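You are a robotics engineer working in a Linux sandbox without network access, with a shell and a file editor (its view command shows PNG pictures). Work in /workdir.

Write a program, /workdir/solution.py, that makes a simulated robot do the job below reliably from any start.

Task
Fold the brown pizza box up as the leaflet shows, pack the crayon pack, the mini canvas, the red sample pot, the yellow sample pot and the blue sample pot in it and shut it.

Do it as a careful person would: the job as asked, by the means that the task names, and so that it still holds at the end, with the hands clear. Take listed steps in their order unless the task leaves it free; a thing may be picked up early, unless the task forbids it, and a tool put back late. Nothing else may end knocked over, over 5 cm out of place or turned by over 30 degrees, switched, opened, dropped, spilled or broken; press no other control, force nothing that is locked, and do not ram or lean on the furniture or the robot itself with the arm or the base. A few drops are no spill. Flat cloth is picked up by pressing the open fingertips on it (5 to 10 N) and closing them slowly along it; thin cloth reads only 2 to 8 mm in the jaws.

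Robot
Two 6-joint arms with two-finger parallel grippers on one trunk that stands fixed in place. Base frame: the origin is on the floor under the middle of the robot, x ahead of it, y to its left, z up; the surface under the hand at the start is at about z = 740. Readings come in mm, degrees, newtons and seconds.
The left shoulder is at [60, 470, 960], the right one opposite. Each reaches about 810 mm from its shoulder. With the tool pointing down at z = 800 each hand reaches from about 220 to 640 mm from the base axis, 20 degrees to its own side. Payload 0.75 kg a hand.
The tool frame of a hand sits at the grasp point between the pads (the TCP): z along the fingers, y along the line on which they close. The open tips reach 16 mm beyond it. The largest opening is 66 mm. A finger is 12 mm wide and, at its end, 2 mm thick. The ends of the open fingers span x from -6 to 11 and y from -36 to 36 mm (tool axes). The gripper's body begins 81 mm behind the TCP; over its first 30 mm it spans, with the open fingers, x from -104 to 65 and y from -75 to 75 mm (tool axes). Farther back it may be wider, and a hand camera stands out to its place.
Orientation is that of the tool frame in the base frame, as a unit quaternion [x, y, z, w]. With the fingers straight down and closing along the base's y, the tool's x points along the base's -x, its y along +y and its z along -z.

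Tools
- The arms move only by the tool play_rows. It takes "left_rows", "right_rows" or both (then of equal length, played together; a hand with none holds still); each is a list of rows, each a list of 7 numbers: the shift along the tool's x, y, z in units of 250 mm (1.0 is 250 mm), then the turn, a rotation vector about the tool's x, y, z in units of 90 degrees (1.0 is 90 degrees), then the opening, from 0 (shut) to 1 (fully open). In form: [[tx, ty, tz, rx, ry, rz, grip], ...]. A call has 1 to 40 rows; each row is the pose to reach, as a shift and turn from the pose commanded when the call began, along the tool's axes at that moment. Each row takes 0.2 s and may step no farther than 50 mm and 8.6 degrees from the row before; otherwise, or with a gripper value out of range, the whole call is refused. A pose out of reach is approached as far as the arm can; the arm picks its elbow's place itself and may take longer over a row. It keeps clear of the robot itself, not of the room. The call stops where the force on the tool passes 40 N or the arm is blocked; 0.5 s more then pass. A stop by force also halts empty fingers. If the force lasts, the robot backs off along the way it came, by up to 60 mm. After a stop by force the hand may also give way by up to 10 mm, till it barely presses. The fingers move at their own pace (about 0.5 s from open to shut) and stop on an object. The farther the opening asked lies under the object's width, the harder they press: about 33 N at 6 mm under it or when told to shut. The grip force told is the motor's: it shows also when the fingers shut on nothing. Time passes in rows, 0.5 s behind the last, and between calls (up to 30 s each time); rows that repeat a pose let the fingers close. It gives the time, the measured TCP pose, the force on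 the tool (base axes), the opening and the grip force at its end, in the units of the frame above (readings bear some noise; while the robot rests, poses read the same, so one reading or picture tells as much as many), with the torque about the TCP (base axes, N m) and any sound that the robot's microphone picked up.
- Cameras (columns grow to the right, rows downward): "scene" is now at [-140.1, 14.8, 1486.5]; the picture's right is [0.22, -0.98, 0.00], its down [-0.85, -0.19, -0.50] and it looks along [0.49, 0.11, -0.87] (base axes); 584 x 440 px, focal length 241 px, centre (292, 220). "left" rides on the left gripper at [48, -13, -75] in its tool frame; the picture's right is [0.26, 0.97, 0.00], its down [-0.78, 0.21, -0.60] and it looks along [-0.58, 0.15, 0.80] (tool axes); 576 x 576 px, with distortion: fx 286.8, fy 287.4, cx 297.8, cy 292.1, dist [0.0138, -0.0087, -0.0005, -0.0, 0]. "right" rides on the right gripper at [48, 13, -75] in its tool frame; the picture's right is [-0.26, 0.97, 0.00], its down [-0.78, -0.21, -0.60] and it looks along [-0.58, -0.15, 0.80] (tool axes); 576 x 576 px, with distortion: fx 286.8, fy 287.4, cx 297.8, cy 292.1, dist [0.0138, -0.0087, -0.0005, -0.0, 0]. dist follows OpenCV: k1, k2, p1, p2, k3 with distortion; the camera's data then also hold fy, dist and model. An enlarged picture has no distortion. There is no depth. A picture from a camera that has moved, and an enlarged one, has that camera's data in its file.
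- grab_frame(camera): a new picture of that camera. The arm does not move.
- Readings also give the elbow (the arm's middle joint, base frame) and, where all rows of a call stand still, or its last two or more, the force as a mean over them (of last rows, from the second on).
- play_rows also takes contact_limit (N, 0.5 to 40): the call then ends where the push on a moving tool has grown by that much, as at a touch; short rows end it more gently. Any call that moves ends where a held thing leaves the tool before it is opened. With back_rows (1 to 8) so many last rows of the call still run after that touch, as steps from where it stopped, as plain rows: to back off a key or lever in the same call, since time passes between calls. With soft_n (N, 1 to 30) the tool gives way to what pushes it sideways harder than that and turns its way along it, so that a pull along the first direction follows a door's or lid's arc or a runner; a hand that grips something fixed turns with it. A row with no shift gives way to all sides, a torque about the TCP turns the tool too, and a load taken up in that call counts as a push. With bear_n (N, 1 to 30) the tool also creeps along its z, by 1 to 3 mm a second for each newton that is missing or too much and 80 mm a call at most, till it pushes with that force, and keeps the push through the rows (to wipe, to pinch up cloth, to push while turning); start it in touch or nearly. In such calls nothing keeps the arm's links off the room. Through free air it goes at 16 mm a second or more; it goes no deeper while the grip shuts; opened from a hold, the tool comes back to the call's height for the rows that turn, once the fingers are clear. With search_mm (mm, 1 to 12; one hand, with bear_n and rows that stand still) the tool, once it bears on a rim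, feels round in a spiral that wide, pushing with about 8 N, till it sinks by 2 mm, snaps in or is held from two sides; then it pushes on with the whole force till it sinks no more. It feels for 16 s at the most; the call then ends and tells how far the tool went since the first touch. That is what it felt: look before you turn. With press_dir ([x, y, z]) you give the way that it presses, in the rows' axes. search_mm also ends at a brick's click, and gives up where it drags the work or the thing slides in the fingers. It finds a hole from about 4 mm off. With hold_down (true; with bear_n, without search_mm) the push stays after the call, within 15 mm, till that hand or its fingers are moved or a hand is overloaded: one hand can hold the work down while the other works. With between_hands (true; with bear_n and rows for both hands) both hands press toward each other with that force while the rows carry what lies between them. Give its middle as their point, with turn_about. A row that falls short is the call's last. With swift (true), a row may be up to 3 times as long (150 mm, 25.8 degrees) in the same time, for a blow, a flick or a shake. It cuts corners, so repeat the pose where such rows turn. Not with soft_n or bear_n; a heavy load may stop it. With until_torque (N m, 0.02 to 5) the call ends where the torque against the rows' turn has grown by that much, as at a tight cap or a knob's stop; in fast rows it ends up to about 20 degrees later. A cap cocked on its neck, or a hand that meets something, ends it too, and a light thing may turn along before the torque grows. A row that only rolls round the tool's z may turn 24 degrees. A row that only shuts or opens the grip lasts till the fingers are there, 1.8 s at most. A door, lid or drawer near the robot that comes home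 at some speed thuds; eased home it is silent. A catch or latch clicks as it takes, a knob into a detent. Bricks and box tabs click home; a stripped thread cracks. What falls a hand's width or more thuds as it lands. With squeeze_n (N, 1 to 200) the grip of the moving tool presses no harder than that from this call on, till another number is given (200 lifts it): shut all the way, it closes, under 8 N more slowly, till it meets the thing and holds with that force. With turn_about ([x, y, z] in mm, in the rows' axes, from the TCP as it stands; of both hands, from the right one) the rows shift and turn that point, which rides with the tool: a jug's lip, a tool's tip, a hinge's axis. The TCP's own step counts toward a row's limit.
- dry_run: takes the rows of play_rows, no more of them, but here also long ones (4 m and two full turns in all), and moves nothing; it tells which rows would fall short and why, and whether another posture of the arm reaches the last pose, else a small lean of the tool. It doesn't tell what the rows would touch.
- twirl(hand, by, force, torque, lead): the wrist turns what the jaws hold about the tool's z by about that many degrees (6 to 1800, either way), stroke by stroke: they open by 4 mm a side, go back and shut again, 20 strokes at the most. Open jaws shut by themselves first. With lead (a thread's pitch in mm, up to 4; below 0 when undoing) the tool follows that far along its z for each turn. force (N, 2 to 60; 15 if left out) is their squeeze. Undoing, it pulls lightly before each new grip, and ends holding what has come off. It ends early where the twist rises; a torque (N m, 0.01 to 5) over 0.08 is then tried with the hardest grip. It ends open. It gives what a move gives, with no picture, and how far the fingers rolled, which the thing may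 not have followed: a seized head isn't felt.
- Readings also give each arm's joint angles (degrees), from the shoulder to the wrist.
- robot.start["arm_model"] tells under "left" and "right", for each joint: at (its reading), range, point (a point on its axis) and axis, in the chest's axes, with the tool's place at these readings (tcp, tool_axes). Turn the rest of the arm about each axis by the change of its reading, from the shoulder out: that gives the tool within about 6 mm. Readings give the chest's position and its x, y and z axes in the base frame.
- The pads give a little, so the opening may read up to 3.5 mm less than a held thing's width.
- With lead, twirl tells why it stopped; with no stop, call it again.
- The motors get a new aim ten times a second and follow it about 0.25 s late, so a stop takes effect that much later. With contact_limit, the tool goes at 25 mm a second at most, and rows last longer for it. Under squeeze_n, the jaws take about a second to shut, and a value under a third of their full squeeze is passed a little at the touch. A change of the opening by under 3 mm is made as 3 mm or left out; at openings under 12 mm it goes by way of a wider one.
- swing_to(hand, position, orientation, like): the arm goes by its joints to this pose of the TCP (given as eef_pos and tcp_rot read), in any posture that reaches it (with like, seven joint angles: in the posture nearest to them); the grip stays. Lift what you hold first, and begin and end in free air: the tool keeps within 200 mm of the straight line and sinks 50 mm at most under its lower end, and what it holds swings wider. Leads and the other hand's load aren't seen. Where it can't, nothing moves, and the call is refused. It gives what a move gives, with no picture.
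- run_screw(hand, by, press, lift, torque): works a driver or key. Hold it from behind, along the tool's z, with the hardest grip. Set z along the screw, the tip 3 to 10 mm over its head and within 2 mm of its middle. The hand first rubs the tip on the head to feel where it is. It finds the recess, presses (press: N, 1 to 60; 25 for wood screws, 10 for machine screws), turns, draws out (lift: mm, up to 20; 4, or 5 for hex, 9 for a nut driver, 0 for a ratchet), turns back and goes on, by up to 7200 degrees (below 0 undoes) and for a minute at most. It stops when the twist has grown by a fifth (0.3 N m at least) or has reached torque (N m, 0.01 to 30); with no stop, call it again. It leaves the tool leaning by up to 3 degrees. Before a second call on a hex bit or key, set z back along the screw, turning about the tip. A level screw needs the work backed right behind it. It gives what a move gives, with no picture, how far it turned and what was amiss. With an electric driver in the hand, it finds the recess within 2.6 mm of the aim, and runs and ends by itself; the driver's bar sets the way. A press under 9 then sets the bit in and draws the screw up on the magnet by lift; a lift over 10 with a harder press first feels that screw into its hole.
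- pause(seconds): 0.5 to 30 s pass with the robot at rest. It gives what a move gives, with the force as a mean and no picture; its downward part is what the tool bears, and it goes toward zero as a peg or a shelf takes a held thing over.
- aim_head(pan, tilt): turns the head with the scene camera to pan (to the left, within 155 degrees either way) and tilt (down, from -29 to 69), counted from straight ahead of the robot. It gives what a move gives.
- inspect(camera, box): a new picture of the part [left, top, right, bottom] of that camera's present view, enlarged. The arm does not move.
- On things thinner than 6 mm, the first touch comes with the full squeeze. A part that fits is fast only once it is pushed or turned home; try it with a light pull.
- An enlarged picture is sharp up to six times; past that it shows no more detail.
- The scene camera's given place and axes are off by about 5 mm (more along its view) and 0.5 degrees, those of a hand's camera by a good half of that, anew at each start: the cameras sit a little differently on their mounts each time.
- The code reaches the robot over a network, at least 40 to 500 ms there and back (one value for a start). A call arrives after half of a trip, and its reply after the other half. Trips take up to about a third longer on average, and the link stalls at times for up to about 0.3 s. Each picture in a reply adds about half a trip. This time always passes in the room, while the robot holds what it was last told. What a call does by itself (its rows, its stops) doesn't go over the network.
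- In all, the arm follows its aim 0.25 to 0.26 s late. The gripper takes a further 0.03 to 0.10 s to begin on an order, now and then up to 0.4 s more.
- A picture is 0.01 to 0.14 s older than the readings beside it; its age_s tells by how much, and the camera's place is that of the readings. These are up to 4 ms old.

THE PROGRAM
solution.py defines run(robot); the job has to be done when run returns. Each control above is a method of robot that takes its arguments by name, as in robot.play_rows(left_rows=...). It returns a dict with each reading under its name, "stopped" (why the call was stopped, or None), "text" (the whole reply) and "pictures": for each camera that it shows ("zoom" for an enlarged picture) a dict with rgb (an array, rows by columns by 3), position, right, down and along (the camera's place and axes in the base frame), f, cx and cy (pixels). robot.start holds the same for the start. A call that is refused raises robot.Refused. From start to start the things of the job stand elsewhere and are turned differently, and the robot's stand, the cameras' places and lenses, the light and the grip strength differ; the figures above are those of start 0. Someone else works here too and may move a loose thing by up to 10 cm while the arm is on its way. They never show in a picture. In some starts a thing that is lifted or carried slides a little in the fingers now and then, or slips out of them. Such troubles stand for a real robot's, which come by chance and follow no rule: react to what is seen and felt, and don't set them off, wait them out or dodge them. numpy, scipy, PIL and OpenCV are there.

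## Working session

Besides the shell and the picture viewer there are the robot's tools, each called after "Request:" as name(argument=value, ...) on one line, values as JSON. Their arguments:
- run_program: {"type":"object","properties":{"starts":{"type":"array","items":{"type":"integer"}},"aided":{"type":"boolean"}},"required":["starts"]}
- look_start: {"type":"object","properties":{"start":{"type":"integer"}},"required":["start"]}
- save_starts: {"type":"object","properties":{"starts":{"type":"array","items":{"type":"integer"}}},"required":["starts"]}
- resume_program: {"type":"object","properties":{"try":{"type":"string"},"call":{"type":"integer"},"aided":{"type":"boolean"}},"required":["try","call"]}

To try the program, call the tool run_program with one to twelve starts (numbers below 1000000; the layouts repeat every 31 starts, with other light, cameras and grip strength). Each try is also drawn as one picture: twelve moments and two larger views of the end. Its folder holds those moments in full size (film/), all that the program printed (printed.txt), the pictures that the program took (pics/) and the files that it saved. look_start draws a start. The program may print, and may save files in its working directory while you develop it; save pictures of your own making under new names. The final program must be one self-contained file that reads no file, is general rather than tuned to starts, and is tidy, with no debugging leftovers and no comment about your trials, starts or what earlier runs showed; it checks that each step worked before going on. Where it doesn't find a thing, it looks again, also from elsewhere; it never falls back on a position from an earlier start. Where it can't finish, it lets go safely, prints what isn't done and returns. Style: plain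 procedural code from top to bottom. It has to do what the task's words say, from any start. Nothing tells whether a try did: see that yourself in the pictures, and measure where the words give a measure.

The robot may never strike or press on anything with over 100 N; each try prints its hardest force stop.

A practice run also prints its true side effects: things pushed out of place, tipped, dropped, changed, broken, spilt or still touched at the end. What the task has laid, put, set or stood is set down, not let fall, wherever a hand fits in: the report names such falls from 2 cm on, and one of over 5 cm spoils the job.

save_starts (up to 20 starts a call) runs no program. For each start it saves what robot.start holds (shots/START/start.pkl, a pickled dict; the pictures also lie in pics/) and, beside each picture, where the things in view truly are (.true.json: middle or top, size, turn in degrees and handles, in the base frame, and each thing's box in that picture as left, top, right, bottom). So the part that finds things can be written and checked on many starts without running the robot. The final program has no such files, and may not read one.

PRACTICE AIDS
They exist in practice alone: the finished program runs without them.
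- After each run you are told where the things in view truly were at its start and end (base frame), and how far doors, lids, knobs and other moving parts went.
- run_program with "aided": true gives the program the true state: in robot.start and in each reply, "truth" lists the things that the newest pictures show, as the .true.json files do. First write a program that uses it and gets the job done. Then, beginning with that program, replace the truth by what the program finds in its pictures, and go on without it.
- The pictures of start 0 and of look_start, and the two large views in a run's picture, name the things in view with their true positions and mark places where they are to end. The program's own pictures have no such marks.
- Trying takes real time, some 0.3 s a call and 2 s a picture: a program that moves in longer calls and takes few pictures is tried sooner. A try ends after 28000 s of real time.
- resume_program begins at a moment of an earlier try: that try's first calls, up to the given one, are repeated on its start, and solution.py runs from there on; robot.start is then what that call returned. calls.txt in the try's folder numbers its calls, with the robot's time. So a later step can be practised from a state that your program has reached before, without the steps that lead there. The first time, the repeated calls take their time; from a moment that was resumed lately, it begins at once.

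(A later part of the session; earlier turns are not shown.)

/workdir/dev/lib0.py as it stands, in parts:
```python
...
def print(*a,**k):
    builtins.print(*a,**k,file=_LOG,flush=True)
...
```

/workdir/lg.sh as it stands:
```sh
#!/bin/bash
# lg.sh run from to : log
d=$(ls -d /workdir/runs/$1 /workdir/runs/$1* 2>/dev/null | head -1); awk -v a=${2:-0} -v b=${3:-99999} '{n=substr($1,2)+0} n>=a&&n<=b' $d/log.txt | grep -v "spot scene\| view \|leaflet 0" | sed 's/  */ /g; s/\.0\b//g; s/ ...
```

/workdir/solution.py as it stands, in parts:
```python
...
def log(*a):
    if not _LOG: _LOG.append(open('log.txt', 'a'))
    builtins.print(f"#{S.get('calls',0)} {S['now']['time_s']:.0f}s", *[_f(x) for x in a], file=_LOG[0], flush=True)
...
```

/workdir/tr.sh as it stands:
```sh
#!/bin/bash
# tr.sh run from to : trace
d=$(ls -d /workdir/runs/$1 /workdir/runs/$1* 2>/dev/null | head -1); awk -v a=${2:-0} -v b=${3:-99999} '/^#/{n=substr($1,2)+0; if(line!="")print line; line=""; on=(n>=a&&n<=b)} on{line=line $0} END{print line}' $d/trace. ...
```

Request:
run_program(starts=[31,33,36,39,40,42,53,57], aided=true)

```text
start 31: the program ran to its end; ended at 1319 s after 589 calls; force stops 0; side effects: none; picture: runs/085_start31/film.png
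truly, at the start (base frame, mm): brown pizza box middle [403.0, 205.0, 741.0], turned -4.0 degrees; crayon pack middle [420.0, -183.0, 748.0], turned -54.0 degrees; brown pizza box inside top [403.0, 206.0, 742.0], turned -4.0 degrees; mini canvas middle [263.0, -33.0, 748.0], turned -91.0 degrees; red sample pot middle [569.0, -54.0, 749.0], turned 1.0 degrees; yellow sample pot middle [350.0, -59.0, 749.0], turned -64.0 degrees; blue sample pot middle [321.0, -125.0, 749.0], turned -11.0 degrees; brown pizza box left front ear middle [278.0, 92.0, 741.0], turned to -0.0 degrees (shut 90.0, open 0.0); brown pizza box left side middle [286.0, 213.0, 741.0], turned to 0.0 degrees (shut 90.0, open 0.0); brown pizza box front wall middle [395.0, 84.0, 741.0], turned to -0.0 degrees (shut 90.0, open 0.0); brown pizza box wall top middle [393.0, 56.0, 741.0], turned to -0.0 degrees (shut 90.0, open 0.0); brown pizza box inner wall middle [391.0, 28.0, 741.0], turned to -0.0 degrees (shut 90.0, open 0.0); brown pizza box left back ear middle [295.0, 333.0, 741.0], turned to 0.0 degrees (shut 90.0, open 0.0); brown pizza box right front ear middle [511.0, 76.0, 741.0], turned to -0.0 degrees (shut 90.0, open 0.0); brown pizza box right side middle [520.0, 197.0, 741.0], turned to 0.0 degrees (shut 90.0, open 0.0); brown pizza box back wall middle [411.0, 325.0, 741.0], turned to -0.0 degrees (shut 90.0, open 0.0)
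truly, at the end (base frame, mm): brown pizza box middle [385.0, -51.0, 741.0], turned -8.0 degrees; brown pizza box wall top middle [372.0, -142.0, 793.0], turned to 90.4 degrees (shut 90.0, open 0.0); brown pizza box front wall middle [372.0, -145.0, 767.0], turned to 89.5 degrees (shut 90.0, open 0.0); brown pizza box left front ear middle [311.0, -134.0, 767.0], turned to 89.6 degrees (shut 90.0, open 0.0); brown pizza box inner wall middle [373.0, -139.0, 767.0], turned to 88.8 degrees (shut 90.0, open 0.0); brown pizza box lid flap middle [373.0, -137.0, 765.0], turned to 87.4 degrees (shut 90.0, open 0.0)
truly, parts that move: brown pizza box left front ear turns from 90 (shut) to 0 (open) degrees: -0 at the start, -29.7 to 155.7 on the way, 89.6 at the end; brown pizza box left side turns from 90 (shut) to 0 (open) degrees: 0 at the start, 0 to 150.6 on the way, 89.5 at the end; brown pizza box front wall turns from 90 (shut) to 0 (open) degrees: -0 at the start, -0.1 to 90.7 on the way, 89.5 at the end; brown pizza box wall top turns from 90 (shut) to 0 (open) degrees: -0 at the start, -0.1 to 102.3 on the way, 90.4 at the end; brown pizza box inner wall turns from 90 (shut) to 0 (open) degrees: -0 at the start, -0 to 106.8 on the way, 88.8 at the end; brown pizza box left back ear turns from 90 (shut) to 0 (open) degrees: 0 at the start, -29.6 to 154.7 on the way, 89.6 at the end; brown pizza box right front ear turns from 90 (shut) to 0 (open) degrees: -0 at the start, -27.7 to 155.5 on the way, 89.6 at the end; brown pizza box right side turns from 90 (shut) to 0 (open) degrees: 0 at the start, 0 to 149.9 on the way, 89.3 at the end

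start 33: the program ran to its end; ended at 1228 s after 568 calls; force stops 0; side effects: none; picture: runs/085_start33/film.png
truly, at the start (base frame, mm): brown pizza box middle [379.0, 77.0, 741.0], turned -13.0 degrees; crayon pack middle [407.0, -164.0, 750.0], turned -117.0 degrees; brown pizza box inside top [379.0, 79.0, 742.0], turned -13.0 degrees; mini canvas middle [263.0, -169.0, 748.0], turned 108.0 degrees; red sample pot middle [589.0, -59.0, 749.0], turned 80.0 degrees; yellow sample pot middle [535.0, -143.0, 749.0], turned 5.0 degrees; blue sample pot middle [664.0, -118.0, 749.0], turned 99.0 degrees; brown pizza box inner wall middle [340.0, -95.0, 741.0], turned to -0.0 degrees (shut 90.0, open 0.0); brown pizza box wall top middle [346.0, -68.0, 741.0], turned to -0.0 degrees (shut 90.0, open 0.0); brown pizza box front wall middle [352.0, -40.0, 741.0], turned to -0.0 degrees (shut 90.0, open 0.0); brown pizza box right front ear middle [466.0, -67.0, 741.0], turned to 0.0 degrees (shut 90.0, open 0.0); brown pizza box left side middle [264.0, 103.0, 741.0], turned to -0.0 degrees (shut 90.0, open 0.0); brown pizza box back wall middle [405.0, 195.0, 741.0], turned to -0.0 degrees (shut 90.0, open 0.0); brown pizza box left back ear middle [291.0, 220.0, 741.0], turned to 0.0 degrees (shut 90.0, open 0.0); brown pizza box left front ear middle [238.0, -16.0, 741.0], turned to -0.0 degrees (shut 90.0, open 0.0); brown pizza box right side middle [493.0, 52.0, 741.0], turned to 0.0 degrees (shut 90.0, open 0.0)
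truly, at the end (base frame, mm): brown pizza box middle [379.0, -50.0, 741.0], turned -8.0 degrees; brown pizza box wall top middle [366.0, -141.0, 793.0], turned to 90.0 degrees (shut 90.0, open 0.0); brown pizza box front wall middle [366.0, -144.0, 767.0], turned to 89.5 degrees (shut 90.0, open 0.0); brown pizza box left front ear middle [305.0, -133.0, 767.0], turned to 89.6 degrees (shut 90.0, open 0.0); brown pizza box inner wall middle [367.0, -138.0, 767.0], turned to 89.2 degrees (shut 90.0, open 0.0); brown pizza box lid flap middle [367.0, -136.0, 765.0], turned to 87.2 degrees (shut 90.0, open 0.0)
truly, parts that move: brown pizza box inner wall turns from 90 (shut) to 0 (open) degrees: -0 at the start, -0 to 107 on the way, 89.2 at the end; brown pizza box wall top turns from 90 (shut) to 0 (open) degrees: -0 at the start, -0 to 102.5 on the way, 90 at the end; brown pizza box front wall turns from 90 (shut) to 0 (open) degrees: -0 at the start, -0 to 92.3 on the way, 89.5 at the end; brown pizza box right front ear turns from 90 (shut) to 0 (open) degrees: 0 at the start, -25.2 to 154.7 on the way, 89.6 at the end; brown pizza box left side turns from 90 (shut) to 0 (open) degrees: -0 at the start, -0 to 148.1 on the way, 89.2 at the end; brown pizza box back wall turns from 90 (shut) to 0 (open) degrees: -0 at the start, -0.2 to 90.5 on the way, 89.1 at the end; brown pizza box left back ear turns from 90 (shut) to 0 (open) degrees: 0 at the start, -25 to 154.5 on the way, 89.5 at the end; brown pizza box left front ear turns from 90 (shut) to 0 (open) degrees: -0 at the start, -25.1 to 155.8 on the way, 89.6 at the end

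start 36: the program ran to its end; ended at 1454 s after 644 calls; force stops 0; side effects: none; picture: runs/085_start36/film.png
truly, at the start (base frame, mm): brown pizza box middle [304.0, 65.0, 741.0], turned 5.0 degrees; crayon pack middle [632.0, -126.0, 748.0], turned -135.0 degrees; brown pizza box inside top [304.0, 66.0, 742.0], turned 5.0 degrees; mini canvas middle [334.0, -164.0, 749.0], turned 35.0 degrees; red sample pot middle [471.0, -211.0, 749.0], turned -159.0 degrees; yellow sample pot middle [509.0, -146.0, 749.0], turned 15.0 degrees; blue sample pot middle [569.0, -238.0, 749.0], turned -107.0 degrees; brown pizza box right side middle [420.0, 76.0, 741.0], turned to 0.0 degrees (shut 90.0, open 0.0); brown pizza box back wall middle [292.0, 185.0, 741.0], turned to -0.0 degrees (shut 90.0, open 0.0); brown pizza box front wall middle [315.0, -55.0, 741.0], turned to -0.0 degrees (shut 90.0, open 0.0); brown pizza box right back ear middle [409.0, 196.0, 741.0], turned to 0.0 degrees (shut 90.0, open 0.0); brown pizza box right front ear middle [431.0, -45.0, 741.0], turned to -0.0 degrees (shut 90.0, open 0.0); brown pizza box wall top middle [318.0, -83.0, 741.0], turned to -0.0 degrees (shut 90.0, open 0.0); brown pizza box inner wall middle [320.0, -111.0, 741.0], turned to -0.0 degrees (shut 90.0, open 0.0); brown pizza box left back ear middle [176.0, 173.0, 741.0], turned to 0.0 degrees (shut 90.0, open 0.0); box leaflet middle [620.0, 171.0, 873.0], turned -94.0 degrees
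truly, at the end (base frame, mm): brown pizza box middle [364.0, -47.0, 741.0], turned -4.0 degrees; brown pizza box wall top middle [358.0, -140.0, 793.0], turned to 89.9 degrees (shut 90.0, open 0.0); brown pizza box front wall middle [357.0, -142.0, 767.0], turned to 89.5 degrees (shut 90.0, open 0.0); brown pizza box left front ear middle [296.0, -135.0, 767.0], turned to 89.6 degrees (shut 90.0, open 0.0); brown pizza box inner wall middle [358.0, -137.0, 767.0], turned to 89.3 degrees (shut 90.0, open 0.0); brown pizza box lid flap middle [358.0, -133.0, 765.0], turned to 85.8 degrees (shut 90.0, open 0.0)
truly, parts that move: brown pizza box right side turns from 90 (shut) to 0 (open) degrees: 0 at the start, 0 to 147.4 on the way, 89.5 at the end; brown pizza box back wall turns from 90 (shut) to 0 (open) degrees: -0 at the start, -0.2 to 90.5 on the way, 87.8 at the end; brown pizza box front wall turns from 90 (shut) to 0 (open) degrees: -0 at the start, -0 to 91.2 on the way, 89.5 at the end; brown pizza box right back ear turns from 90 (shut) to 0 (open) degrees: 0 at the start, -22.2 to 155 on the way, 89.6 at the end; brown pizza box right front ear turns from 90 (shut) to 0 (open) degrees: -0 at the start, -22.2 to 155.1 on the way, 89.6 at the end; brown pizza box wall top turns from 90 (shut) to 0 (open) degrees: -0 at the start, -0 to 102.5 on the way, 89.9 at the end; brown pizza box inner wall turns from 90 (shut) to 0 (open) degrees: -0 at the start, -0 to 106.9 on the way, 89.3 at the end; brown pizza box left back ear turns from 90 (shut) to 0 (open) degrees: 0 at the start, -25.9 to 155 on the way, 89.6 at the end

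start 39: the program ran to its end; ended at 1192 s after 551 calls; force stops 0; side effects: none; picture: runs/085_start39/film.png
truly, at the start (base frame, mm): brown pizza box middle [457.0, 23.0, 741.0], turned 2.0 degrees; crayon pack middle [439.0, -214.0, 748.0], turned -81.0 degrees; brown pizza box inside top [457.0, 24.0, 742.0], turned 2.0 degrees; mini canvas middle [305.0, -258.0, 748.0], turned -26.0 degrees; red sample pot middle [602.0, -188.0, 749.0], turned -29.0 degrees; yellow sample pot middle [395.0, -309.0, 749.0], turned 169.0 degrees; blue sample pot middle [328.0, -157.0, 749.0], turned 162.0 degrees; brown pizza box left side middle [340.0, 19.0, 741.0], turned to 0.0 degrees (shut 90.0, open 0.0); brown pizza box left back ear middle [337.0, 139.0, 741.0], turned to 0.0 degrees (shut 90.0, open 0.0); brown pizza box left front ear middle [343.0, -102.0, 741.0], turned to -0.0 degrees (shut 90.0, open 0.0); brown pizza box inner wall middle [462.0, -154.0, 741.0], turned to -0.0 degrees (shut 90.0, open 0.0); brown pizza box wall top middle [461.0, -126.0, 741.0], turned to -0.0 degrees (shut 90.0, open 0.0); brown pizza box back wall middle [453.0, 143.0, 741.0], turned to -0.0 degrees (shut 90.0, open 0.0); brown pizza box front wall middle [460.0, -98.0, 741.0], turned to -0.0 degrees (shut 90.0, open 0.0); brown pizza box left lid wing middle [342.0, 261.0, 741.0], turned to 0.0 degrees (shut 90.0, open 0.0); brown pizza box right front ear middle [577.0, -95.0, 741.0], turned to -0.0 degrees (shut 90.0, open 0.0)
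truly, at the end (base frame, mm): brown pizza box wall top middle [379.0, -147.0, 793.0], turned to 90.0 degrees (shut 90.0, open 0.0); brown pizza box front wall middle [379.0, -149.0, 767.0], turned to 89.5 degrees (shut 90.0, open 0.0); brown pizza box inner wall middle [380.0, -144.0, 767.0], turned to 89.2 degrees (shut 90.0, open 0.0); brown pizza box lid flap middle [380.0, -141.0, 765.0], turned to 86.0 degrees (shut 90.0, open 0.0)
truly, parts that move: brown pizza box left side turns from 90 (shut) to 0 (open) degrees: 0 at the start, 0 to 147.8 on the way, 89.2 at the end; brown pizza box left back ear turns from 90 (shut) to 0 (open) degrees: 0 at the start, -24 to 154 on the way, 89.5 at the end; brown pizza box left front ear turns from 90 (shut) to 0 (open) degrees: -0 at the start, -24 to 155.3 on the way, 89.6 at the end; brown pizza box inner wall turns from 90 (shut) to 0 (open) degrees: -0 at the start, -0 to 105.2 on the way, 89.2 at the end; brown pizza box wall top turns from 90 (shut) to 0 (open) degrees: -0 at the start, -0 to 101.9 on the way, 90 at the end; brown pizza box back wall turns from 90 (shut) to 0 (open) degrees: -0 at the start, -0.2 to 90.5 on the way, 88 at the end; brown pizza box front wall turns from 90 (shut) to 0 (open) degrees: -0 at the start, -0 to 91.9 on the way, 89.5 at the end; brown pizza box left lid wing turns from 90 (shut) to 0 (open) degrees: 0 at the start, 0 to 167.8 on the way, 89.8 at the end

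start 40: the program ran to its end; ended at 1618 s after 624 calls; force stops 0; side effects: none; picture: runs/085_start40/film.png
truly, at the start (base frame, mm): brown pizza box middle [481.0, 172.0, 741.0], turned 4.0 degrees; crayon pack middle [304.0, -52.0, 748.0], turned 90.0 degrees; brown pizza box inside top [481.0, 173.0, 742.0], turned 4.0 degrees; mini canvas middle [454.0, -162.0, 748.0], turned 81.0 degrees; red sample pot middle [601.0, -128.0, 749.0], turned -94.0 degrees; yellow sample pot middle [326.0, -130.0, 749.0], turned -138.0 degrees; blue sample pot middle [541.0, -113.0, 749.0], turned -134.0 degrees; brown pizza box left side middle [365.0, 164.0, 741.0], turned to 0.0 degrees (shut 90.0, open 0.0); brown pizza box left front ear middle [373.0, 43.0, 741.0], turned to -0.0 degrees (shut 90.0, open 0.0); brown pizza box left back ear middle [356.0, 283.0, 741.0], turned to 0.0 degrees (shut 90.0, open 0.0); brown pizza box front wall middle [490.0, 52.0, 741.0], turned to -0.0 degrees (shut 90.0, open 0.0); brown pizza box wall top middle [492.0, 23.0, 741.0], turned to -0.0 degrees (shut 90.0, open 0.0); brown pizza box inner wall middle [494.0, -5.0, 741.0], turned to -0.0 degrees (shut 90.0, open 0.0); brown pizza box back wall middle [473.0, 292.0, 741.0], turned to -0.0 degrees (shut 90.0, open 0.0); brown pizza box left lid wing middle [356.0, 405.0, 741.0], turned to 0.0 degrees (shut 90.0, open 0.0); brown pizza box right side middle [598.0, 180.0, 741.0], turned to 0.0 degrees (shut 90.0, open 0.0)
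truly, at the end (base frame, mm): brown pizza box middle [386.0, -56.0, 741.0], turned -2.0 degrees; crayon pack middle [358.0, -92.0, 750.0], turned 88.0 degrees; brown pizza box inside top [386.0, -54.0, 742.0], turned -2.0 degrees; mini canvas middle [353.0, -19.0, 750.0], turned 87.0 degrees; red sample pot middle [437.0, -102.0, 751.0], turned -109.0 degrees; blue sample pot middle [419.0, -9.0, 751.0], turned -164.0 degrees; brown pizza box wall top middle [382.0, -148.0, 793.0], turned to 90.3 degrees (shut 90.0, open 0.0); brown pizza box front wall middle [382.0, -150.0, 767.0], turned to 89.5 degrees (shut 90.0, open 0.0); brown pizza box inner wall middle [382.0, -145.0, 767.0], turned to 88.9 degrees (shut 90.0, open 0.0); brown pizza box lid flap middle [382.0, -142.0, 765.0], turned to 87.1 degrees (shut 90.0, open 0.0)
truly, parts that move: brown pizza box left side turns from 90 (shut) to 0 (open) degrees: 0 at the start, 0 to 147.7 on the way, 89.2 at the end; brown pizza box left front ear turns from 90 (shut) to 0 (open) degrees: -0 at the start, -23.9 to 155.2 on the way, 89.6 at the end; brown pizza box left back ear turns from 90 (shut) to 0 (open) degrees: 0 at the start, -23.8 to 154 on the way, 90.6 at the end; brown pizza box front wall turns from 90 (shut) to 0 (open) degrees: -0 at the start, -0 to 90.9 on the way, 89.5 at the end; brown pizza box wall top turns from 90 (shut) to 0 (open) degrees: -0 at the start, -0.1 to 102.1 on the way, 90.3 at the end; brown pizza box inner wall turns from 90 (shut) to 0 (open) degrees: -0 at the start, -0 to 107.2 on the way, 88.9 at the end; brown pizza box back wall turns from 90 (shut) to 0 (open) degrees: -0 at the start, -0.2 to 90.5 on the way, 89 at the end; brown pizza box left lid wing turns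 from 90 (shut) to 0 (open) degrees: 0 at the start, 0 to 165.7 on the way, 89.8 at the end

start 42: the program ran to its end; ended at 1615 s after 625 calls; force stops 0; side effects: none; picture: runs/085_start42/film.png
truly, at the start (base frame, mm): brown pizza box middle [300.0, 1.0, 741.0], turned -10.0 degrees; crayon pack middle [667.0, -168.0, 748.0], turned 68.0 degrees; brown pizza box inside top [300.0, 2.0, 742.0], turned -10.0 degrees; mini canvas middle [333.0, -280.0, 748.0], turned -79.0 degrees; red sample pot middle [315.0, -168.0, 751.0], turned 174.0 degrees; yellow sample pot middle [517.0, -102.0, 749.0], turned 90.0 degrees; blue sample pot middle [465.0, -207.0, 749.0], turned -10.0 degrees; brown pizza box back wall middle [322.0, 119.0, 741.0], turned to -0.0 degrees (shut 90.0, open 0.0); brown pizza box left side middle [185.0, 21.0, 741.0], turned to -0.0 degrees (shut 90.0, open 0.0); brown pizza box left back ear middle [207.0, 139.0, 741.0], turned to 0.0 degrees (shut 90.0, open 0.0); brown pizza box right side middle [415.0, -20.0, 741.0], turned to 0.0 degrees (shut 90.0, open 0.0); brown pizza box front wall middle [279.0, -118.0, 741.0], turned to -0.0 degrees (shut 90.0, open 0.0); brown pizza box right back ear middle [436.0, 98.0, 741.0], turned to 0.0 degrees (shut 90.0, open 0.0); brown pizza box right front ear middle [393.0, -140.0, 741.0], turned to 0.0 degrees (shut 90.0, open 0.0); brown pizza box wall top middle [274.0, -146.0, 741.0], turned to 0.0 degrees (shut 90.0, open 0.0); brown pizza box lid middle [343.0, 235.0, 741.0], turned to 0.0 degrees (shut 90.0, open 0.0)
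truly, at the end (base frame, mm): brown pizza box middle [371.0, -51.0, 741.0], turned -4.0 degrees; brown pizza box wall top middle [365.0, -143.0, 793.0], turned to 90.2 degrees (shut 90.0, open 0.0); brown pizza box left front ear middle [303.0, -139.0, 767.0], turned to 89.6 degrees (shut 90.0, open 0.0); brown pizza box front wall middle [365.0, -146.0, 767.0], turned to 89.5 degrees (shut 90.0, open 0.0); brown pizza box inner wall middle [365.0, -141.0, 767.0], turned to 89.0 degrees (shut 90.0, open 0.0); brown pizza box lid flap middle [365.0, -138.0, 765.0], turned to 87.1 degrees (shut 90.0, open 0.0)
truly, parts that move: brown pizza box back wall turns from 90 (shut) to 0 (open) degrees: -0 at the start, -0.2 to 90.5 on the way, 88.8 at the end; brown pizza box left side turns from 90 (shut) to 0 (open) degrees: -0 at the start, -0 to 146.3 on the way, 89.2 at the end; brown pizza box left back ear turns from 90 (shut) to 0 (open) degrees: 0 at the start, -19.3 to 154.8 on the way, 89.5 at the end; brown pizza box right side turns from 90 (shut) to 0 (open) degrees: 0 at the start, 0 to 147.5 on the way, 89.2 at the end; brown pizza box front wall turns from 90 (shut) to 0 (open) degrees: -0 at the start, -0 to 90.5 on the way, 89.5 at the end; brown pizza box right back ear turns from 90 (shut) to 0 (open) degrees: 0 at the start, -22.6 to 155 on the way, 90.7 at the end; brown pizza box right front ear turns from 90 (shut) to 0 (open) degrees: 0 at the start, -22.6 to 155.2 on the way, 89.6 at the end; brown pizza box wall top turns from 90 (shut) to 0 (open) degrees: 0 at the start, 0 to 102.2 on the way, 90.2 at the end

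start 53: the program ran to its end; ended at 1384 s after 620 calls; force stops 1, the hardest at 40 N; side effects: none; picture: runs/085_start53/film.png
truly, at the start (base frame, mm): brown pizza box middle [452.0, 217.0, 741.0], turned 6.0 degrees; crayon pack middle [419.0, -119.0, 748.0], turned -104.0 degrees; brown pizza box inside top [451.0, 218.0, 742.0], turned 6.0 degrees; mini canvas middle [299.0, -10.0, 748.0], turned 132.0 degrees; red sample pot middle [677.0, -129.0, 749.0], turned 146.0 degrees; yellow sample pot middle [452.0, -37.0, 749.0], turned -119.0 degrees; blue sample pot middle [580.0, -63.0, 749.0], turned 107.0 degrees; brown pizza box left side middle [335.0, 205.0, 741.0], turned to 0.0 degrees (shut 90.0, open 0.0); brown pizza box inner wall middle [470.0, 41.0, 741.0], turned to -0.0 degrees (shut 90.0, open 0.0); brown pizza box left back ear middle [323.0, 324.0, 741.0], turned to 0.0 degrees (shut 90.0, open 0.0); brown pizza box wall top middle [467.0, 68.0, 741.0], turned to -0.0 degrees (shut 90.0, open 0.0); brown pizza box left front ear middle [348.0, 84.0, 741.0], turned to -0.0 degrees (shut 90.0, open 0.0); brown pizza box back wall middle [439.0, 337.0, 741.0], turned to -0.0 degrees (shut 90.0, open 0.0); brown pizza box front wall middle [464.0, 97.0, 741.0], turned to -0.0 degrees (shut 90.0, open 0.0); brown pizza box right side middle [568.0, 229.0, 741.0], turned to 0.0 degrees (shut 90.0, open 0.0); brown pizza box left lid wing middle [319.0, 446.0, 741.0], turned to 0.0 degrees (shut 90.0, open 0.0)
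truly, at the end (base frame, mm): brown pizza box middle [346.0, -37.0, 741.0], turned -11.0 degrees; crayon pack middle [311.0, -67.0, 750.0], turned -101.0 degrees; brown pizza box inside top [346.0, -36.0, 742.0], turned -11.0 degrees; mini canvas middle [319.0, 7.0, 750.0], turned -103.0 degrees; red sample pot middle [386.0, -87.0, 751.0], turned 101.0 degrees; yellow sample pot middle [398.0, -40.0, 751.0], turned -165.0 degrees; blue sample pot middle [383.0, 8.0, 751.0], turned 61.0 degrees; brown pizza box wall top middle [327.0, -128.0, 793.0], turned to 89.7 degrees (shut 90.0, open 0.0); brown pizza box front wall middle [327.0, -130.0, 767.0], turned to 89.5 degrees (shut 90.0, open 0.0); brown pizza box inner wall middle [328.0, -125.0, 767.0], turned to 89.5 degrees (shut 90.0, open 0.0); brown pizza box lid flap middle [329.0, -122.0, 765.0], turned to 87.2 degrees (shut 90.0, open 0.0)
truly, parts that move: brown pizza box left side turns from 90 (shut) to 0 (open) degrees: 0 at the start, 0 to 147.4 on the way, 89.2 at the end; brown pizza box inner wall turns from 90 (shut) to 0 (open) degrees: -0 at the start, -0 to 105.7 on the way, 89.5 at the end; brown pizza box left back ear turns from 90 (shut) to 0 (open) degrees: 0 at the start, -23.3 to 155.8 on the way, 89.5 at the end; brown pizza box wall top turns from 90 (shut) to 0 (open) degrees: -0 at the start, -0.1 to 102.2 on the way, 89.7 at the end; brown pizza box left front ear turns from 90 (shut) to 0 (open) degrees: -0 at the start, -23.3 to 156 on the way, 89.6 at the end; brown pizza box back wall turns from 90 (shut) to 0 (open) degrees: -0 at the start, -0.2 to 90.5 on the way, 89 at the end; brown pizza box front wall turns from 90 (shut) to 0 (open) degrees: -0 at the start, -0 to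 91.4 on the way, 89.5 at the end; brown pizza box right side turns from 90 (shut) to 0 (open) degrees: 0 at the start, 0 to 147.9 on the way, 89.2 at the end

start 57: the program ran to its end; ended at 1558 s after 649 calls; force stops 0; side effects: none; picture: runs/085_start57/film.png
truly, at the start (base frame, mm): brown pizza box middle [348.0, 162.0, 741.0], turned 38.0 degrees; crayon pack middle [413.0, -126.0, 748.0], turned 84.0 degrees; brown pizza box inside top [348.0, 163.0, 742.0], turned 38.0 degrees; mini canvas middle [274.0, -97.0, 748.0], turned -5.0 degrees; red sample pot middle [530.0, -179.0, 749.0], turned 47.0 degrees; yellow sample pot middle [598.0, -131.0, 749.0], turned 87.0 degrees; blue sample pot middle [302.0, -183.0, 749.0], turned -38.0 degrees; brown pizza box left side middle [256.0, 90.0, 741.0], turned to 0.0 degrees (shut 90.0, open 0.0); brown pizza box front wall middle [423.0, 67.0, 741.0], turned to -0.0 degrees (shut 90.0, open 0.0); brown pizza box left front ear middle [331.0, -5.0, 741.0], turned to -0.0 degrees (shut 90.0, open 0.0); brown pizza box wall top middle [440.0, 45.0, 741.0], turned to -0.0 degrees (shut 90.0, open 0.0); brown pizza box back wall middle [274.0, 257.0, 741.0], turned to -0.0 degrees (shut 90.0, open 0.0); brown pizza box inner wall middle [458.0, 23.0, 741.0], turned to -0.0 degrees (shut 90.0, open 0.0); brown pizza box right side middle [441.0, 234.0, 741.0], turned to -0.0 degrees (shut 90.0, open 0.0); brown pizza box left back ear middle [183.0, 185.0, 741.0], turned to 0.0 degrees (shut 90.0, open 0.0); brown pizza box right front ear middle [515.0, 138.0, 741.0], turned to -0.0 degrees (shut 90.0, open 0.0)
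truly, at the end (base frame, mm): brown pizza box middle [390.0, -50.0, 741.0], turned 0.0 degrees; crayon pack middle [364.0, -79.0, 750.0], turned 91.0 degrees; brown pizza box inside top [390.0, -49.0, 742.0], turned 0.0 degrees; mini canvas middle [357.0, -13.0, 750.0], turned 90.0 degrees; brown pizza box wall top middle [391.0, -143.0, 793.0], turned to 90.3 degrees (shut 90.0, open 0.0); brown pizza box front wall middle [391.0, -145.0, 767.0], turned to 89.5 degrees (shut 90.0, open 0.0); brown pizza box inner wall middle [391.0, -140.0, 767.0], turned to 89.0 degrees (shut 90.0, open 0.0); brown pizza box lid flap middle [391.0, -137.0, 765.0], turned to 87.7 degrees (shut 90.0, open 0.0)
truly, parts that move: brown pizza box left side turns from 90 (shut) to 0 (open) degrees: 0 at the start, 0 to 148.7 on the way, 89.2 at the end; brown pizza box front wall turns from 90 (shut) to 0 (open) degrees: -0 at the start, -0 to 90.7 on the way, 89.5 at the end; brown pizza box left front ear turns from 90 (shut) to 0 (open) degrees: -0 at the start, -26.8 to 155.5 on the way, 89.6 at the end; brown pizza box wall top turns from 90 (shut) to 0 (open) degrees: -0 at the start, -0 to 102.5 on the way, 90.3 at the end; brown pizza box back wall turns from 90 (shut) to 0 (open) degrees: -0 at the start, -0.2 to 90.5 on the way, 89.5 at the end; brown pizza box inner wall turns from 90 (shut) to 0 (open) degrees: -0 at the start, -0 to 106.5 on the way, 89 at the end; brown pizza box right side turns from 90 (shut) to 0 (open) degrees: -0 at the start, -0 to 150.2 on the way, 89.4 at the end; brown pizza box left back ear turns from 90 (shut) to 0 (open) degrees: 0 at the start, -26.8 to 154.8 on the way, 89.6 at the end
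```

```bash
cd /workdir && cat > sum.py <<'E'
import sys,glob,re,collections,pickle
lifts=collections.defaultdict(list)
for d in sorted(glob.glob(f'/workdir/runs/{sys.argv[1]}*'),key=lambda d:int(d.split('start')[1])):
    L=open(d+'/log.txt').read().split('\n'); steps=collections.Counter(); notes=[]; step=''; feel=None; takes=drags=0; lid=''
    for l in L:
        w=l.split()
        if len(w)<3: continue
        if w[2]=='STEP': step=' '.join(w[3:]); steps[step]+=1
        if w[2] in('HITCH','GAVE','STOP','REFUSED') or w[2]=='>>' and 'click' not in l and 'stopped' not in l: notes.append(w[0]+' '+' '.join(w[2:])[:100])
        if w[2]=='take': takes+=1
        if w[2]=='dragged': drags+=1
        if w[2]=='see' and 'stray' in l: notes.append(w[0]+' stray')
        if w[2]=='feel': feel=float(w[3])
        m=re.search(r'[{ ]'+step+r'=\((\S+) (\S+)\)',l)
        if feel and w[2]=='see' and m: lifts[step,feel].append(round(float(m[2] if m[2]!='None' else m[1]))); feel=None
        if w[2]=='see' and step=='lid' and m: lid=m[1]+'/'+m[2]
    print(d.split('start')[1],L[-2].split()[1:3],'lid',lid,'takes',takes,'drags',drags,{s:n for s,n in steps.items() if n>(5 if s=='pack' else 1)})
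    for n in notes[:int(sys.argv[2]) if len(sys.argv)>2 else 8]: print('    ',n)
print('; '.join(f'{k[0]} {k[1]}: {" ".join(map(str,v))}' for k,v in sorted(lifts.items())))
E
python3 sum.py 085; cp solution.py old/dev_085.py
```

```text
31 ['1318s', 'DONE'] lid 94.8/92.7 takes 10 drags 3 {'near wing': 2, 'pack': 6}
     #498 HITCH pack the red sample pot is not in the fingers
33 ['1228s', 'DONE'] lid 91.5/92.8 takes 8 drags 2 {'near wing': 2}
     #287 STOP stopped in row 1 (right hand): the held thing left the tool; the commanded pose is now the meas
36 ['1454s', 'DONE'] lid 96.5/94.1 takes 6 drags 10 {'pack': 8}
39 ['1192s', 'DONE'] lid 97.0/93.9 takes 7 drags 4 {}
40 ['1618s', 'DONE'] lid 95.0/93.0 takes 10 drags 2 {'front': 4}
     #277 stray
42 ['1615s', 'DONE'] lid 94.9/92.9 takes 9 drags 5 {'pack': 6}
     #133 stray
     #386 stray
     #388 stray
     #390 stray
53 ['1384s', 'DONE'] lid 95.5/92.9 takes 8 drags 4 {'roll': 2, 'pack': 6}
     #315 STOP stopped in row 3 (right hand): the held thing left the tool; the commanded pose is now the meas
     #318 STOP stopped in row 3 (right hand): the held thing left the tool; the commanded pose is now the meas
     #322 STOP stopped in row 4 (left hand): the force on the tool passed its limit at 40 N (the readings are 
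     #324 HITCH roll stopped in row 4 (left hand): the force on the tool passed its limit at 40 N (the reading
57 ['1558s', 'DONE'] lid 94.5/92.5 takes 7 drags 12 {}
far side 11.5: 14 15 15 26 16 14 17 15; far wing 11.5: 26 26 28 26 26 28 26 32; flap 11.5: 12 12 28 11 28 32 32 28; front 9.5: 15; front 11.5: 8 13 15 14 0 16 15 15; front 13.5: 0; front 15.5: 0; near side 11.5: 11 8 26 24 13 24 12 27; near wing 11.5: 6 5 25 11 24 27 24 24; near wing 13.5: 26 28
```

View /workdir/runs/085_start57/film.png

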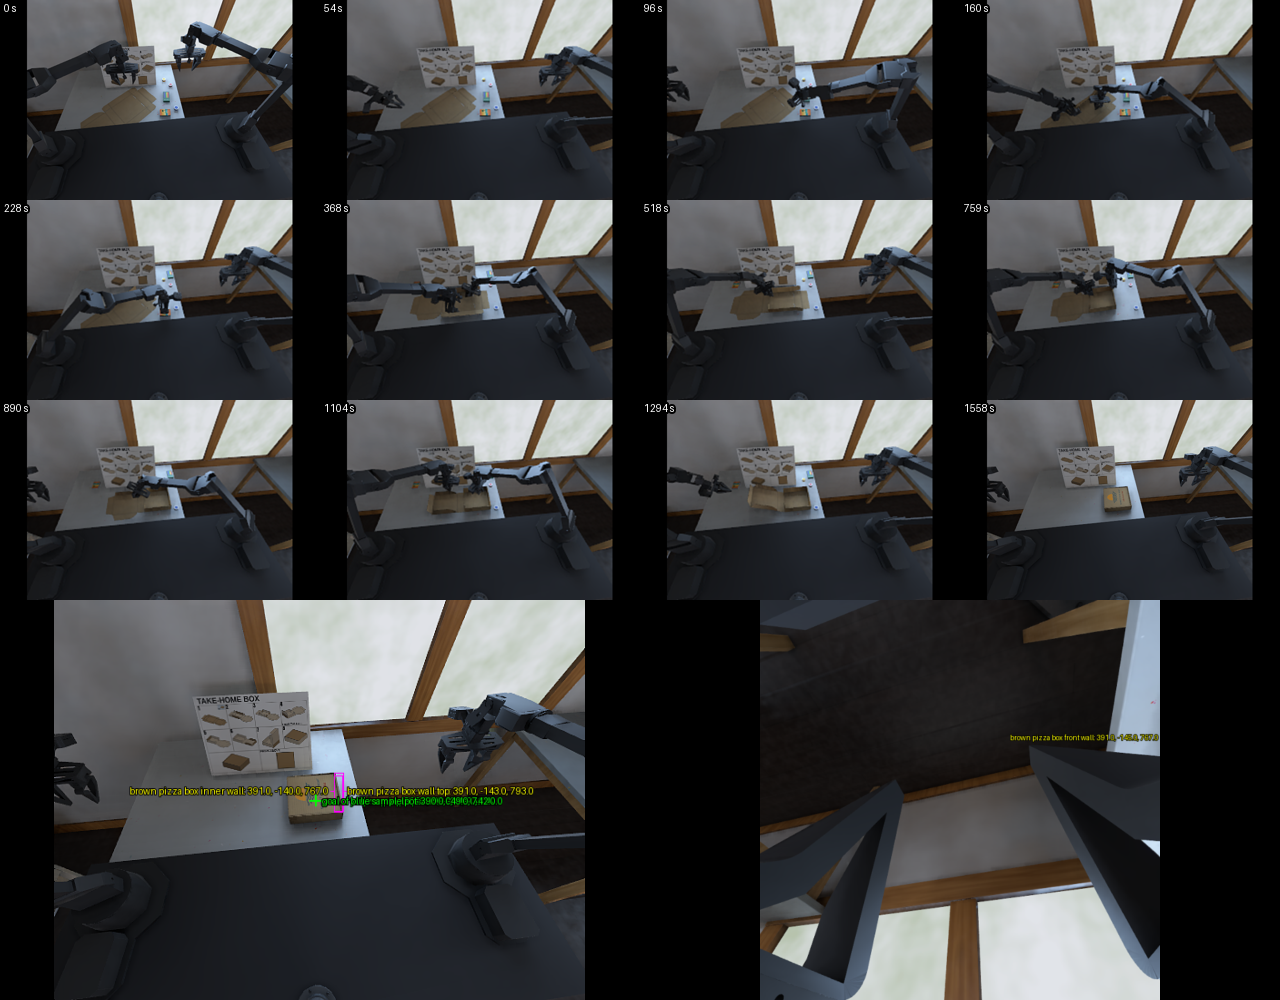

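```bash
cd /workdir && for k in 36 57; do echo "== $k"; grep "dragged\|take\|STEP pack\|STEP far wing\|STEP far side" runs/085_start$k/log.txt | sed 's/\.0\b//g; s/ height.*tilt/ tilt/' | cut -c1-130; done; echo == 31; W=150 X="plan\|travel" ./lg.sh 085_start31 488 503; echo == 40;  W=150 X="plan\|travel\|pin " ./lg.sh 085_start40 262 310 | grep -v "see .*\]$"; ./tr.sh 085_start40 268 280 | cut -c1-150
```

```text
== 36
#52 129s take mini canvas right tilt 0 to [286 -216.5 -41.7]
#60 142s STEP far side
#102 232s dragged (right left) [300.7 65.9 6.2] [380 65 0] [379.4 64.5 0.8]
#113 262s dragged (right left) [379.4 64.5 0.8] [380 65 0] [379.4 64.5 0.8]
#124 292s dragged (right left) [379.4 64.5 0.8] [380 65 0] [379.4 64.5 0.9]
#135 321s dragged (right left) [379.4 64.5 0.9] [380 65 0] [379.4 64.5 0.9]
#146 350s dragged (right left) [379.4 64.5 0.9] [380 65 0] [379.5 64.5 0.9]
#157 380s dragged (right left) [379.5 64.5 0.9] [380 65 0] [379.4 64.5 0.9]
#168 410s dragged (right left) [379.4 64.5 0.9] [380 65 0] [379.4 64.4 0.9]
#179 439s dragged (right left) [379.4 64.4 0.9] [380 65 0] [379.4 64.3 0.9]
#374 868s dragged (right left) [383 60.2 4] [370 -35 0] [369.7 -35.5 1]
#375 868s STEP far wing
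#421 969s dragged (right left) [369.2 -36 1.8] [365 -35 -4] [366.3 -35.6 -2.7]
#494 1128s STEP pack
#505 1155s take red sample pot right tilt 0 to [414 -85.8 86.4]
#514 1169s STEP pack
#522 1188s take yellow sample pot right tilt 0 to [419.3 -35.9 86.4]
#531 1202s STEP pack
#540 1223s take blue sample pot right tilt 12 to [398 7.4 86.4]
#549 1238s STEP pack
#559 1261s STEP pack
#567 1281s take crayon pack right tilt 0 to [335.7 -74.8 86.4]
#576 1295s STEP pack
#583 1313s STEP pack
#595 1335s STEP pack
#603 1354s take mini canvas right tilt 0 to [333.3 -0.4 86.4]
== 57
#45 108s STEP far side
#77 197s take crayon pack right tilt 34 to [658 -193.8 90]
#93 235s take mini canvas left tilt 12 to [598 442.2 -93]
#117 286s dragged (right left) [343.9 161.4 38.9] [400 85 -4] [392.2 108.9 16]
#136 332s dragged (right left) [392.2 108.8 16] [390 65 -4] [394.3 64.2 -0.1]
#327 782s dragged (left) [399.6 62.9 3.7] [390 -45 0] [392.8 -4.6 2.8]
#340 816s dragged (right left) [392.8 -4.6 2.8] [390 -45 0] [390.3 -45.9 0.5]
#341 816s STEP far wing
#424 1008s dragged (right left) [387.3 -48.7 0.3] [390 -45 0] [389.1 -45.4 0.2]
#435 1038s dragged (right left) [389.1 -45.5 0.2] [390 -45 0] [389 -45.6 0.2]
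#446 1068s dragged (right left) [389 -45.6 0.2] [390 -45 0] [388.9 -45.6 0.2]
#457 1098s dragged (right left) [388.9 -45.6 0.2] [390 -45 0] [388.9 -45.7 0.2]
#468 1128s dragged (right left) [388.9 -45.7 0.2] [390 -45 0] [388.8 -45.8 0.1]
#479 1159s dragged (right left) [388.8 -45.8 0.1] [390 -45 0] [388.9 -45.7 0.2]
#490 1190s dragged (right left) [388.9 -45.7 0.2] [390 -45 0] [388.7 -45.8 0.2]
#501 1220s dragged (right left) [388.7 -45.7 0.2] [390 -45 0] [388.7 -45.8 0.1]
#529 1294s STEP pack
#537 1317s take crayon pack right tilt 34 to [364.7 -76 90.4]
#546 1332s STEP pack
#556 1354s take mini canvas left tilt 12 to [354.2 -7.9 90.4]
#565 1371s STEP pack
#574 1391s take red sample pot right tilt 0 to [440.8 -87.7 90.4]
#583 1406s STEP pack
#591 1420s take yellow sample pot right tilt 24 to [442.5 -37.5 90.4]
#600 1434s STEP pack
#608 1450s take blue sample pot right tilt 12 to [418.1 4.3 90.4]
== 31
#490 1110s spot right mini canvas 0.86 [359.8 -6.3] 262.5
#491 1110s STEP pack
#492 1110s see [387.5 -49.3 -8.1] 0.96 [1.5 -3.3 -0.1] {near wing=(98.8 90)}
#496 1118s spot right red sample pot 0.9 [570.5 -58.8] 0
#498 1123s take red sample pot right height 6 width 47.1 tilt 24 to [433.1 -98.2 81.9]
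#498 1123s HITCH pack the red sample pot is not in the fingers
#500 1126s see [387.6 -49.3 -8.1] 0.96 [1.6 -3.3 -0.1] {near wing=(98.4 90)}
#502 1126s STEP pack
#503 1126s see [387.6 -49.3 -8.1] 0.96 [1.6 -3.3 -0.1] {near wing=(96.4 90)}
== 40
#272 735s feel 15.5 [-5.2 0.3] [-0.6 0.5] [5.8 0.3] [11.8 0.2] [16.9 0.5] [25.7 0.4]
#277 747s see [402.2 87.5 2.4] 0.2 [-6.8 -1.5 -6.6] {front=(26.6 0)}
#277 747s see [404.7 87.3 8.8] 0.99 stray [-4.3 -1.7 -0.2] {front=(0.83 0)}
#278 747s STEP front
#283 764s feel 9.5 [-6.2 0.6] [-2.6 0.5] [-2.4 0.5]
#288 777s see [404.4 87 9.1] 0.97 [-3.6 -1 0.1] {front=(14.5 15.3)}
#304 814s see [405.8 85.8 9.1] 1 [-4.2 -1.2 0.1] {front=(45.4 43.6)}
#268 lift_by_edge {y=91} r tip [-59.3 -132 5.3] err [4.8 -2.3 -0] F [-11.1 3 5.4] g 66
#269 lift_by_edge {x=412 yaw=-2} r tip [-52.8 -135.1 5.2] err [6.5 -3 -0.1] F [-13.1 -1.4 6.4] g 66
#270 lift_by_edge {yaw=0} r tip [-46.7 -138.5 5] err [6.1 -3.4 -0.2] F [-11.9 0.7 9.6] g 66
#271 lift_by_edge {yaw=2} r tip [-41.4 -141.8 5.3] err [5.2 -3.3 0.3] F [-12.8 -3.3 1.1] g 66
#272 lift_by_edge {x=410 y=90 yaw=6} r tip [-32.6 -145.1 5.4] err [8.9 -3.3 0.1] F [-8.7 1.4 6.1] g 66
#273 lift_by_edge {x=409 y=89 yaw=9} r tip [-5 -137.2 49.8] err [27.5 -8 9.4] F [0.1 -0.1 -0.4] g 66
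#274 lift_by_edge r tip [-30.5 -138 90.2] err [-0.4 -0.8 0.3] F [-0.3 1.9 -0.2] g 66
#275 lift_off r tip [-30.4 -138.7 135.9] err [0 -0.7 1.3] F [0.2 1.6 -0.6] g 66
#276 travel r tip [-74.2 -547.4 234.8] err [1 -0.9 0.8] F [0.9 0.4 0.3] g 66
#280 travel r tip [-62.7 -127.7 76] err [0.7 -1.2 0.9] F [1.5 1.5 -0.2] g 66
```

```bash
cd /workdir && ./tr.sh 085_start31 495 499 | cut -c1-150; ./tr.sh 085_start31 506 510 | cut -c1-150; echo == 42; W=170 X="plan\|travel\|pin " ./lg.sh 085_start42 126 136;  W=170 X="plan\|travel\|pin " ./lg.sh 085_start42 378 396; echo == 53; ./tr.sh 085_start53 304 326 | cut -c1-170
```

```text
#495 travel r tip [188.4 20.9 53.6] err [2.3 -0.4 2] F [1 0.8 0] g 66.1
#497 carry r tip [186.5 20.4 33.5] err [1.1 0.3 1.9] F [-5 -5.1 -0.9] g 47.1
#498 carry r tip [187 21.8 12.7] err [1.6 1.7 6.1] F [3.1 1.8 -0.2] g 47.1
#499 lift_off r tip [186.4 20.5 92.1] err [-0.6 -1.4 -0.6] F [-3.4 -2.9 -1.5] g 58.9

#506 travel r tip [187 22.2 54] err [2 -0.8 1.5] F [4.2 4.8 -1.1] g 66.1
#508 carry r tip [184.2 19.7 33] err [0.3 -1.1 0.5] F [-2.3 -1.7 -0.1] g 47.1
#509 carry r tip [183.9 21.1 9.8] err [-0 0.3 2.3] F [1 -0.1 0.1] g 47.1
#510 carry r tip [184 21.6 10.2] err [0.1 0.8 2.7] F [3.3 2.7 -0.7] g 32.7

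== 42
#130 329s see [295.9 -1.9 -10] 0.96 [-3.1 -2.9 0]
#133 336s see [343.9 -16.5 -4] 0.49 [2.9 -4.5 2]
#133 336s see [338.2 -14.9 -6.6] 1 stray [-2.8 -2.9 -0.6]
#135 341s see [373.5 -26.6 -0.1] 1 [-2.5 -2.6 -0.1]
#383 1003s see [357.7 -47.1 8.4] 0.98 [-2.3 -3.1 -0.6]
#386 1011s see [365.9 -50.9 -1.4] 0.2 [-7.1 -7.9 -7.4]
#386 1011s see [370.8 -45.9 5.8] 0.99 stray [-2.2 -2.9 -0.2]
#388 1015s see [368.9 -50.8 -3.1] 0.19 [-6.1 -7.8 -7.1]
#388 1015s see [372.7 -46.5 4] 0.98 stray [-2.3 -3.5 -0]
#390 1020s see [369.5 -51.1 -3.6] 0.21 [-6.5 -7.1 -6.6]
#390 1020s see [372.9 -46.6 3.2] 0.99 stray [-3.1 -2.6 0.2]
#392 1024s see [372.4 -46.4 2.5] 0.99 [-2.6 -3.4 -0.5]
#394 1028s see [371.9 -46.6 2.1] 0.99 [-3.1 -2.6 0.1]
#396 1033s see [371.8 -46.8 2] 0.99 [-3.2 -2.8 0]
== 53
#304 roll_front {front=90.6 top=9.1 inner=8} r tip [1.6 -99.6 83.8] err [-1.4 0.4 0.7] F [0.2 -0.4 -1.2] g 39.8
#305 roll_front {top=17.8 inner=13.5 near fe=97.7 far fe=101.2} r tip [1.7 -90.9 74.7] err [-1.3 1 -0.4] F [2.6 1.3 1.3] g 40.1
#306 roll_front {top=30.1 near fe=99.8 far fe=104} r tip [1.9 -88.7 64.9] err [-1.1 0.2 0.8] F [-0.3 -1.8 2.3] g 40.1
#307 roll_front {top=57.9 inner=10.7 near fe=97.1 far fe=94.9} r tip [1.8 -88.2 51.1] err [-1.2 -0 -2.7] F [1.5 2.3 2.8] g 37.9
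#308 roll_front {front=85.8 top=82.3 near fe=94.3 far side=88 far fe=90.8} r tip [1.8 -89.2 43.3] err [-1.2 -2.2 -3.4] F [-1.4 -1.4 3.3] g 35.3
#309 roll_front {top=94.2} r tip [1.7 -87.4 39.7] err [-1.3 -1.1 -2.7] F [2.1 1.3 1.3] g 32.4
#310 roll_front {front=90.5 top=88.2 inner=7.2 near fe=92} r tip [2.1 -80.6 36.8] err [-0.9 -1.5 -2.9] F [0.7 1.2 -0.1] g 49.7
#311 roll_front {top=100 inner=11.3 far side=90.1 y=96} r tip [1.6 -76.7 26.9] err [-1.4 -1.6 -1.7] F [-1 -1.6 0.7] g 52.8
#312 roll_front {top=102.2 inner=26.1} r tip [1.8 -77.2 18.2] err [-1.2 0.1 -0.7] F [0.6 0.9 1.2] g 47
#313 roll_front {inner=43.9} r tip [1.5 -80.7 10.5] err [-1.5 0.3 -1.5] F [-2.6 -2.4 0.1] g 36.5
#314 roll_front {inner=54.9} r tip [1.3 -84.7 3] err [-1.7 -0.6 -4] F [1.1 5 -0.1] g 28.8
#315 roll_front {top=82.4 inner=87.3 near fe=89.6 y=97} r tip [1.7 -90.1 2.3] err [-1.3 -2.5 -4.7] F [-2.1 -1.8 -0.8] g 18.5
#318 roll_front {top=73.3 inner=104.8} r tip [2.7 -92.3 4.9] err [-0.3 -1.7 -3.1] F [-1.7 -4 -0.6] g 9.8
#321 roll_front r tip [2.6 -93.1 5.4] err [-0.4 -2.5 -2.6] F [-0 -1.9 0.2] g 5.5
#322 roll_front {top=84.2 inner=96.1 y=96} r tip [1.1 -94.1 2.7] err [0 -0 0.4] F [-2.5 -4.8 -5.1] g 5.3
#325 lift_off {z=742} l tip [1.7 51.8 82.3] err [0 -0.3 0.5] F [1 -1.3 -0.7] g 0
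#326 lift_off {z=741} r tip [1.5 -93.3 84.4] err [0.4 0.8 0.6] F [2.9 5.2 1] g 17.3
```

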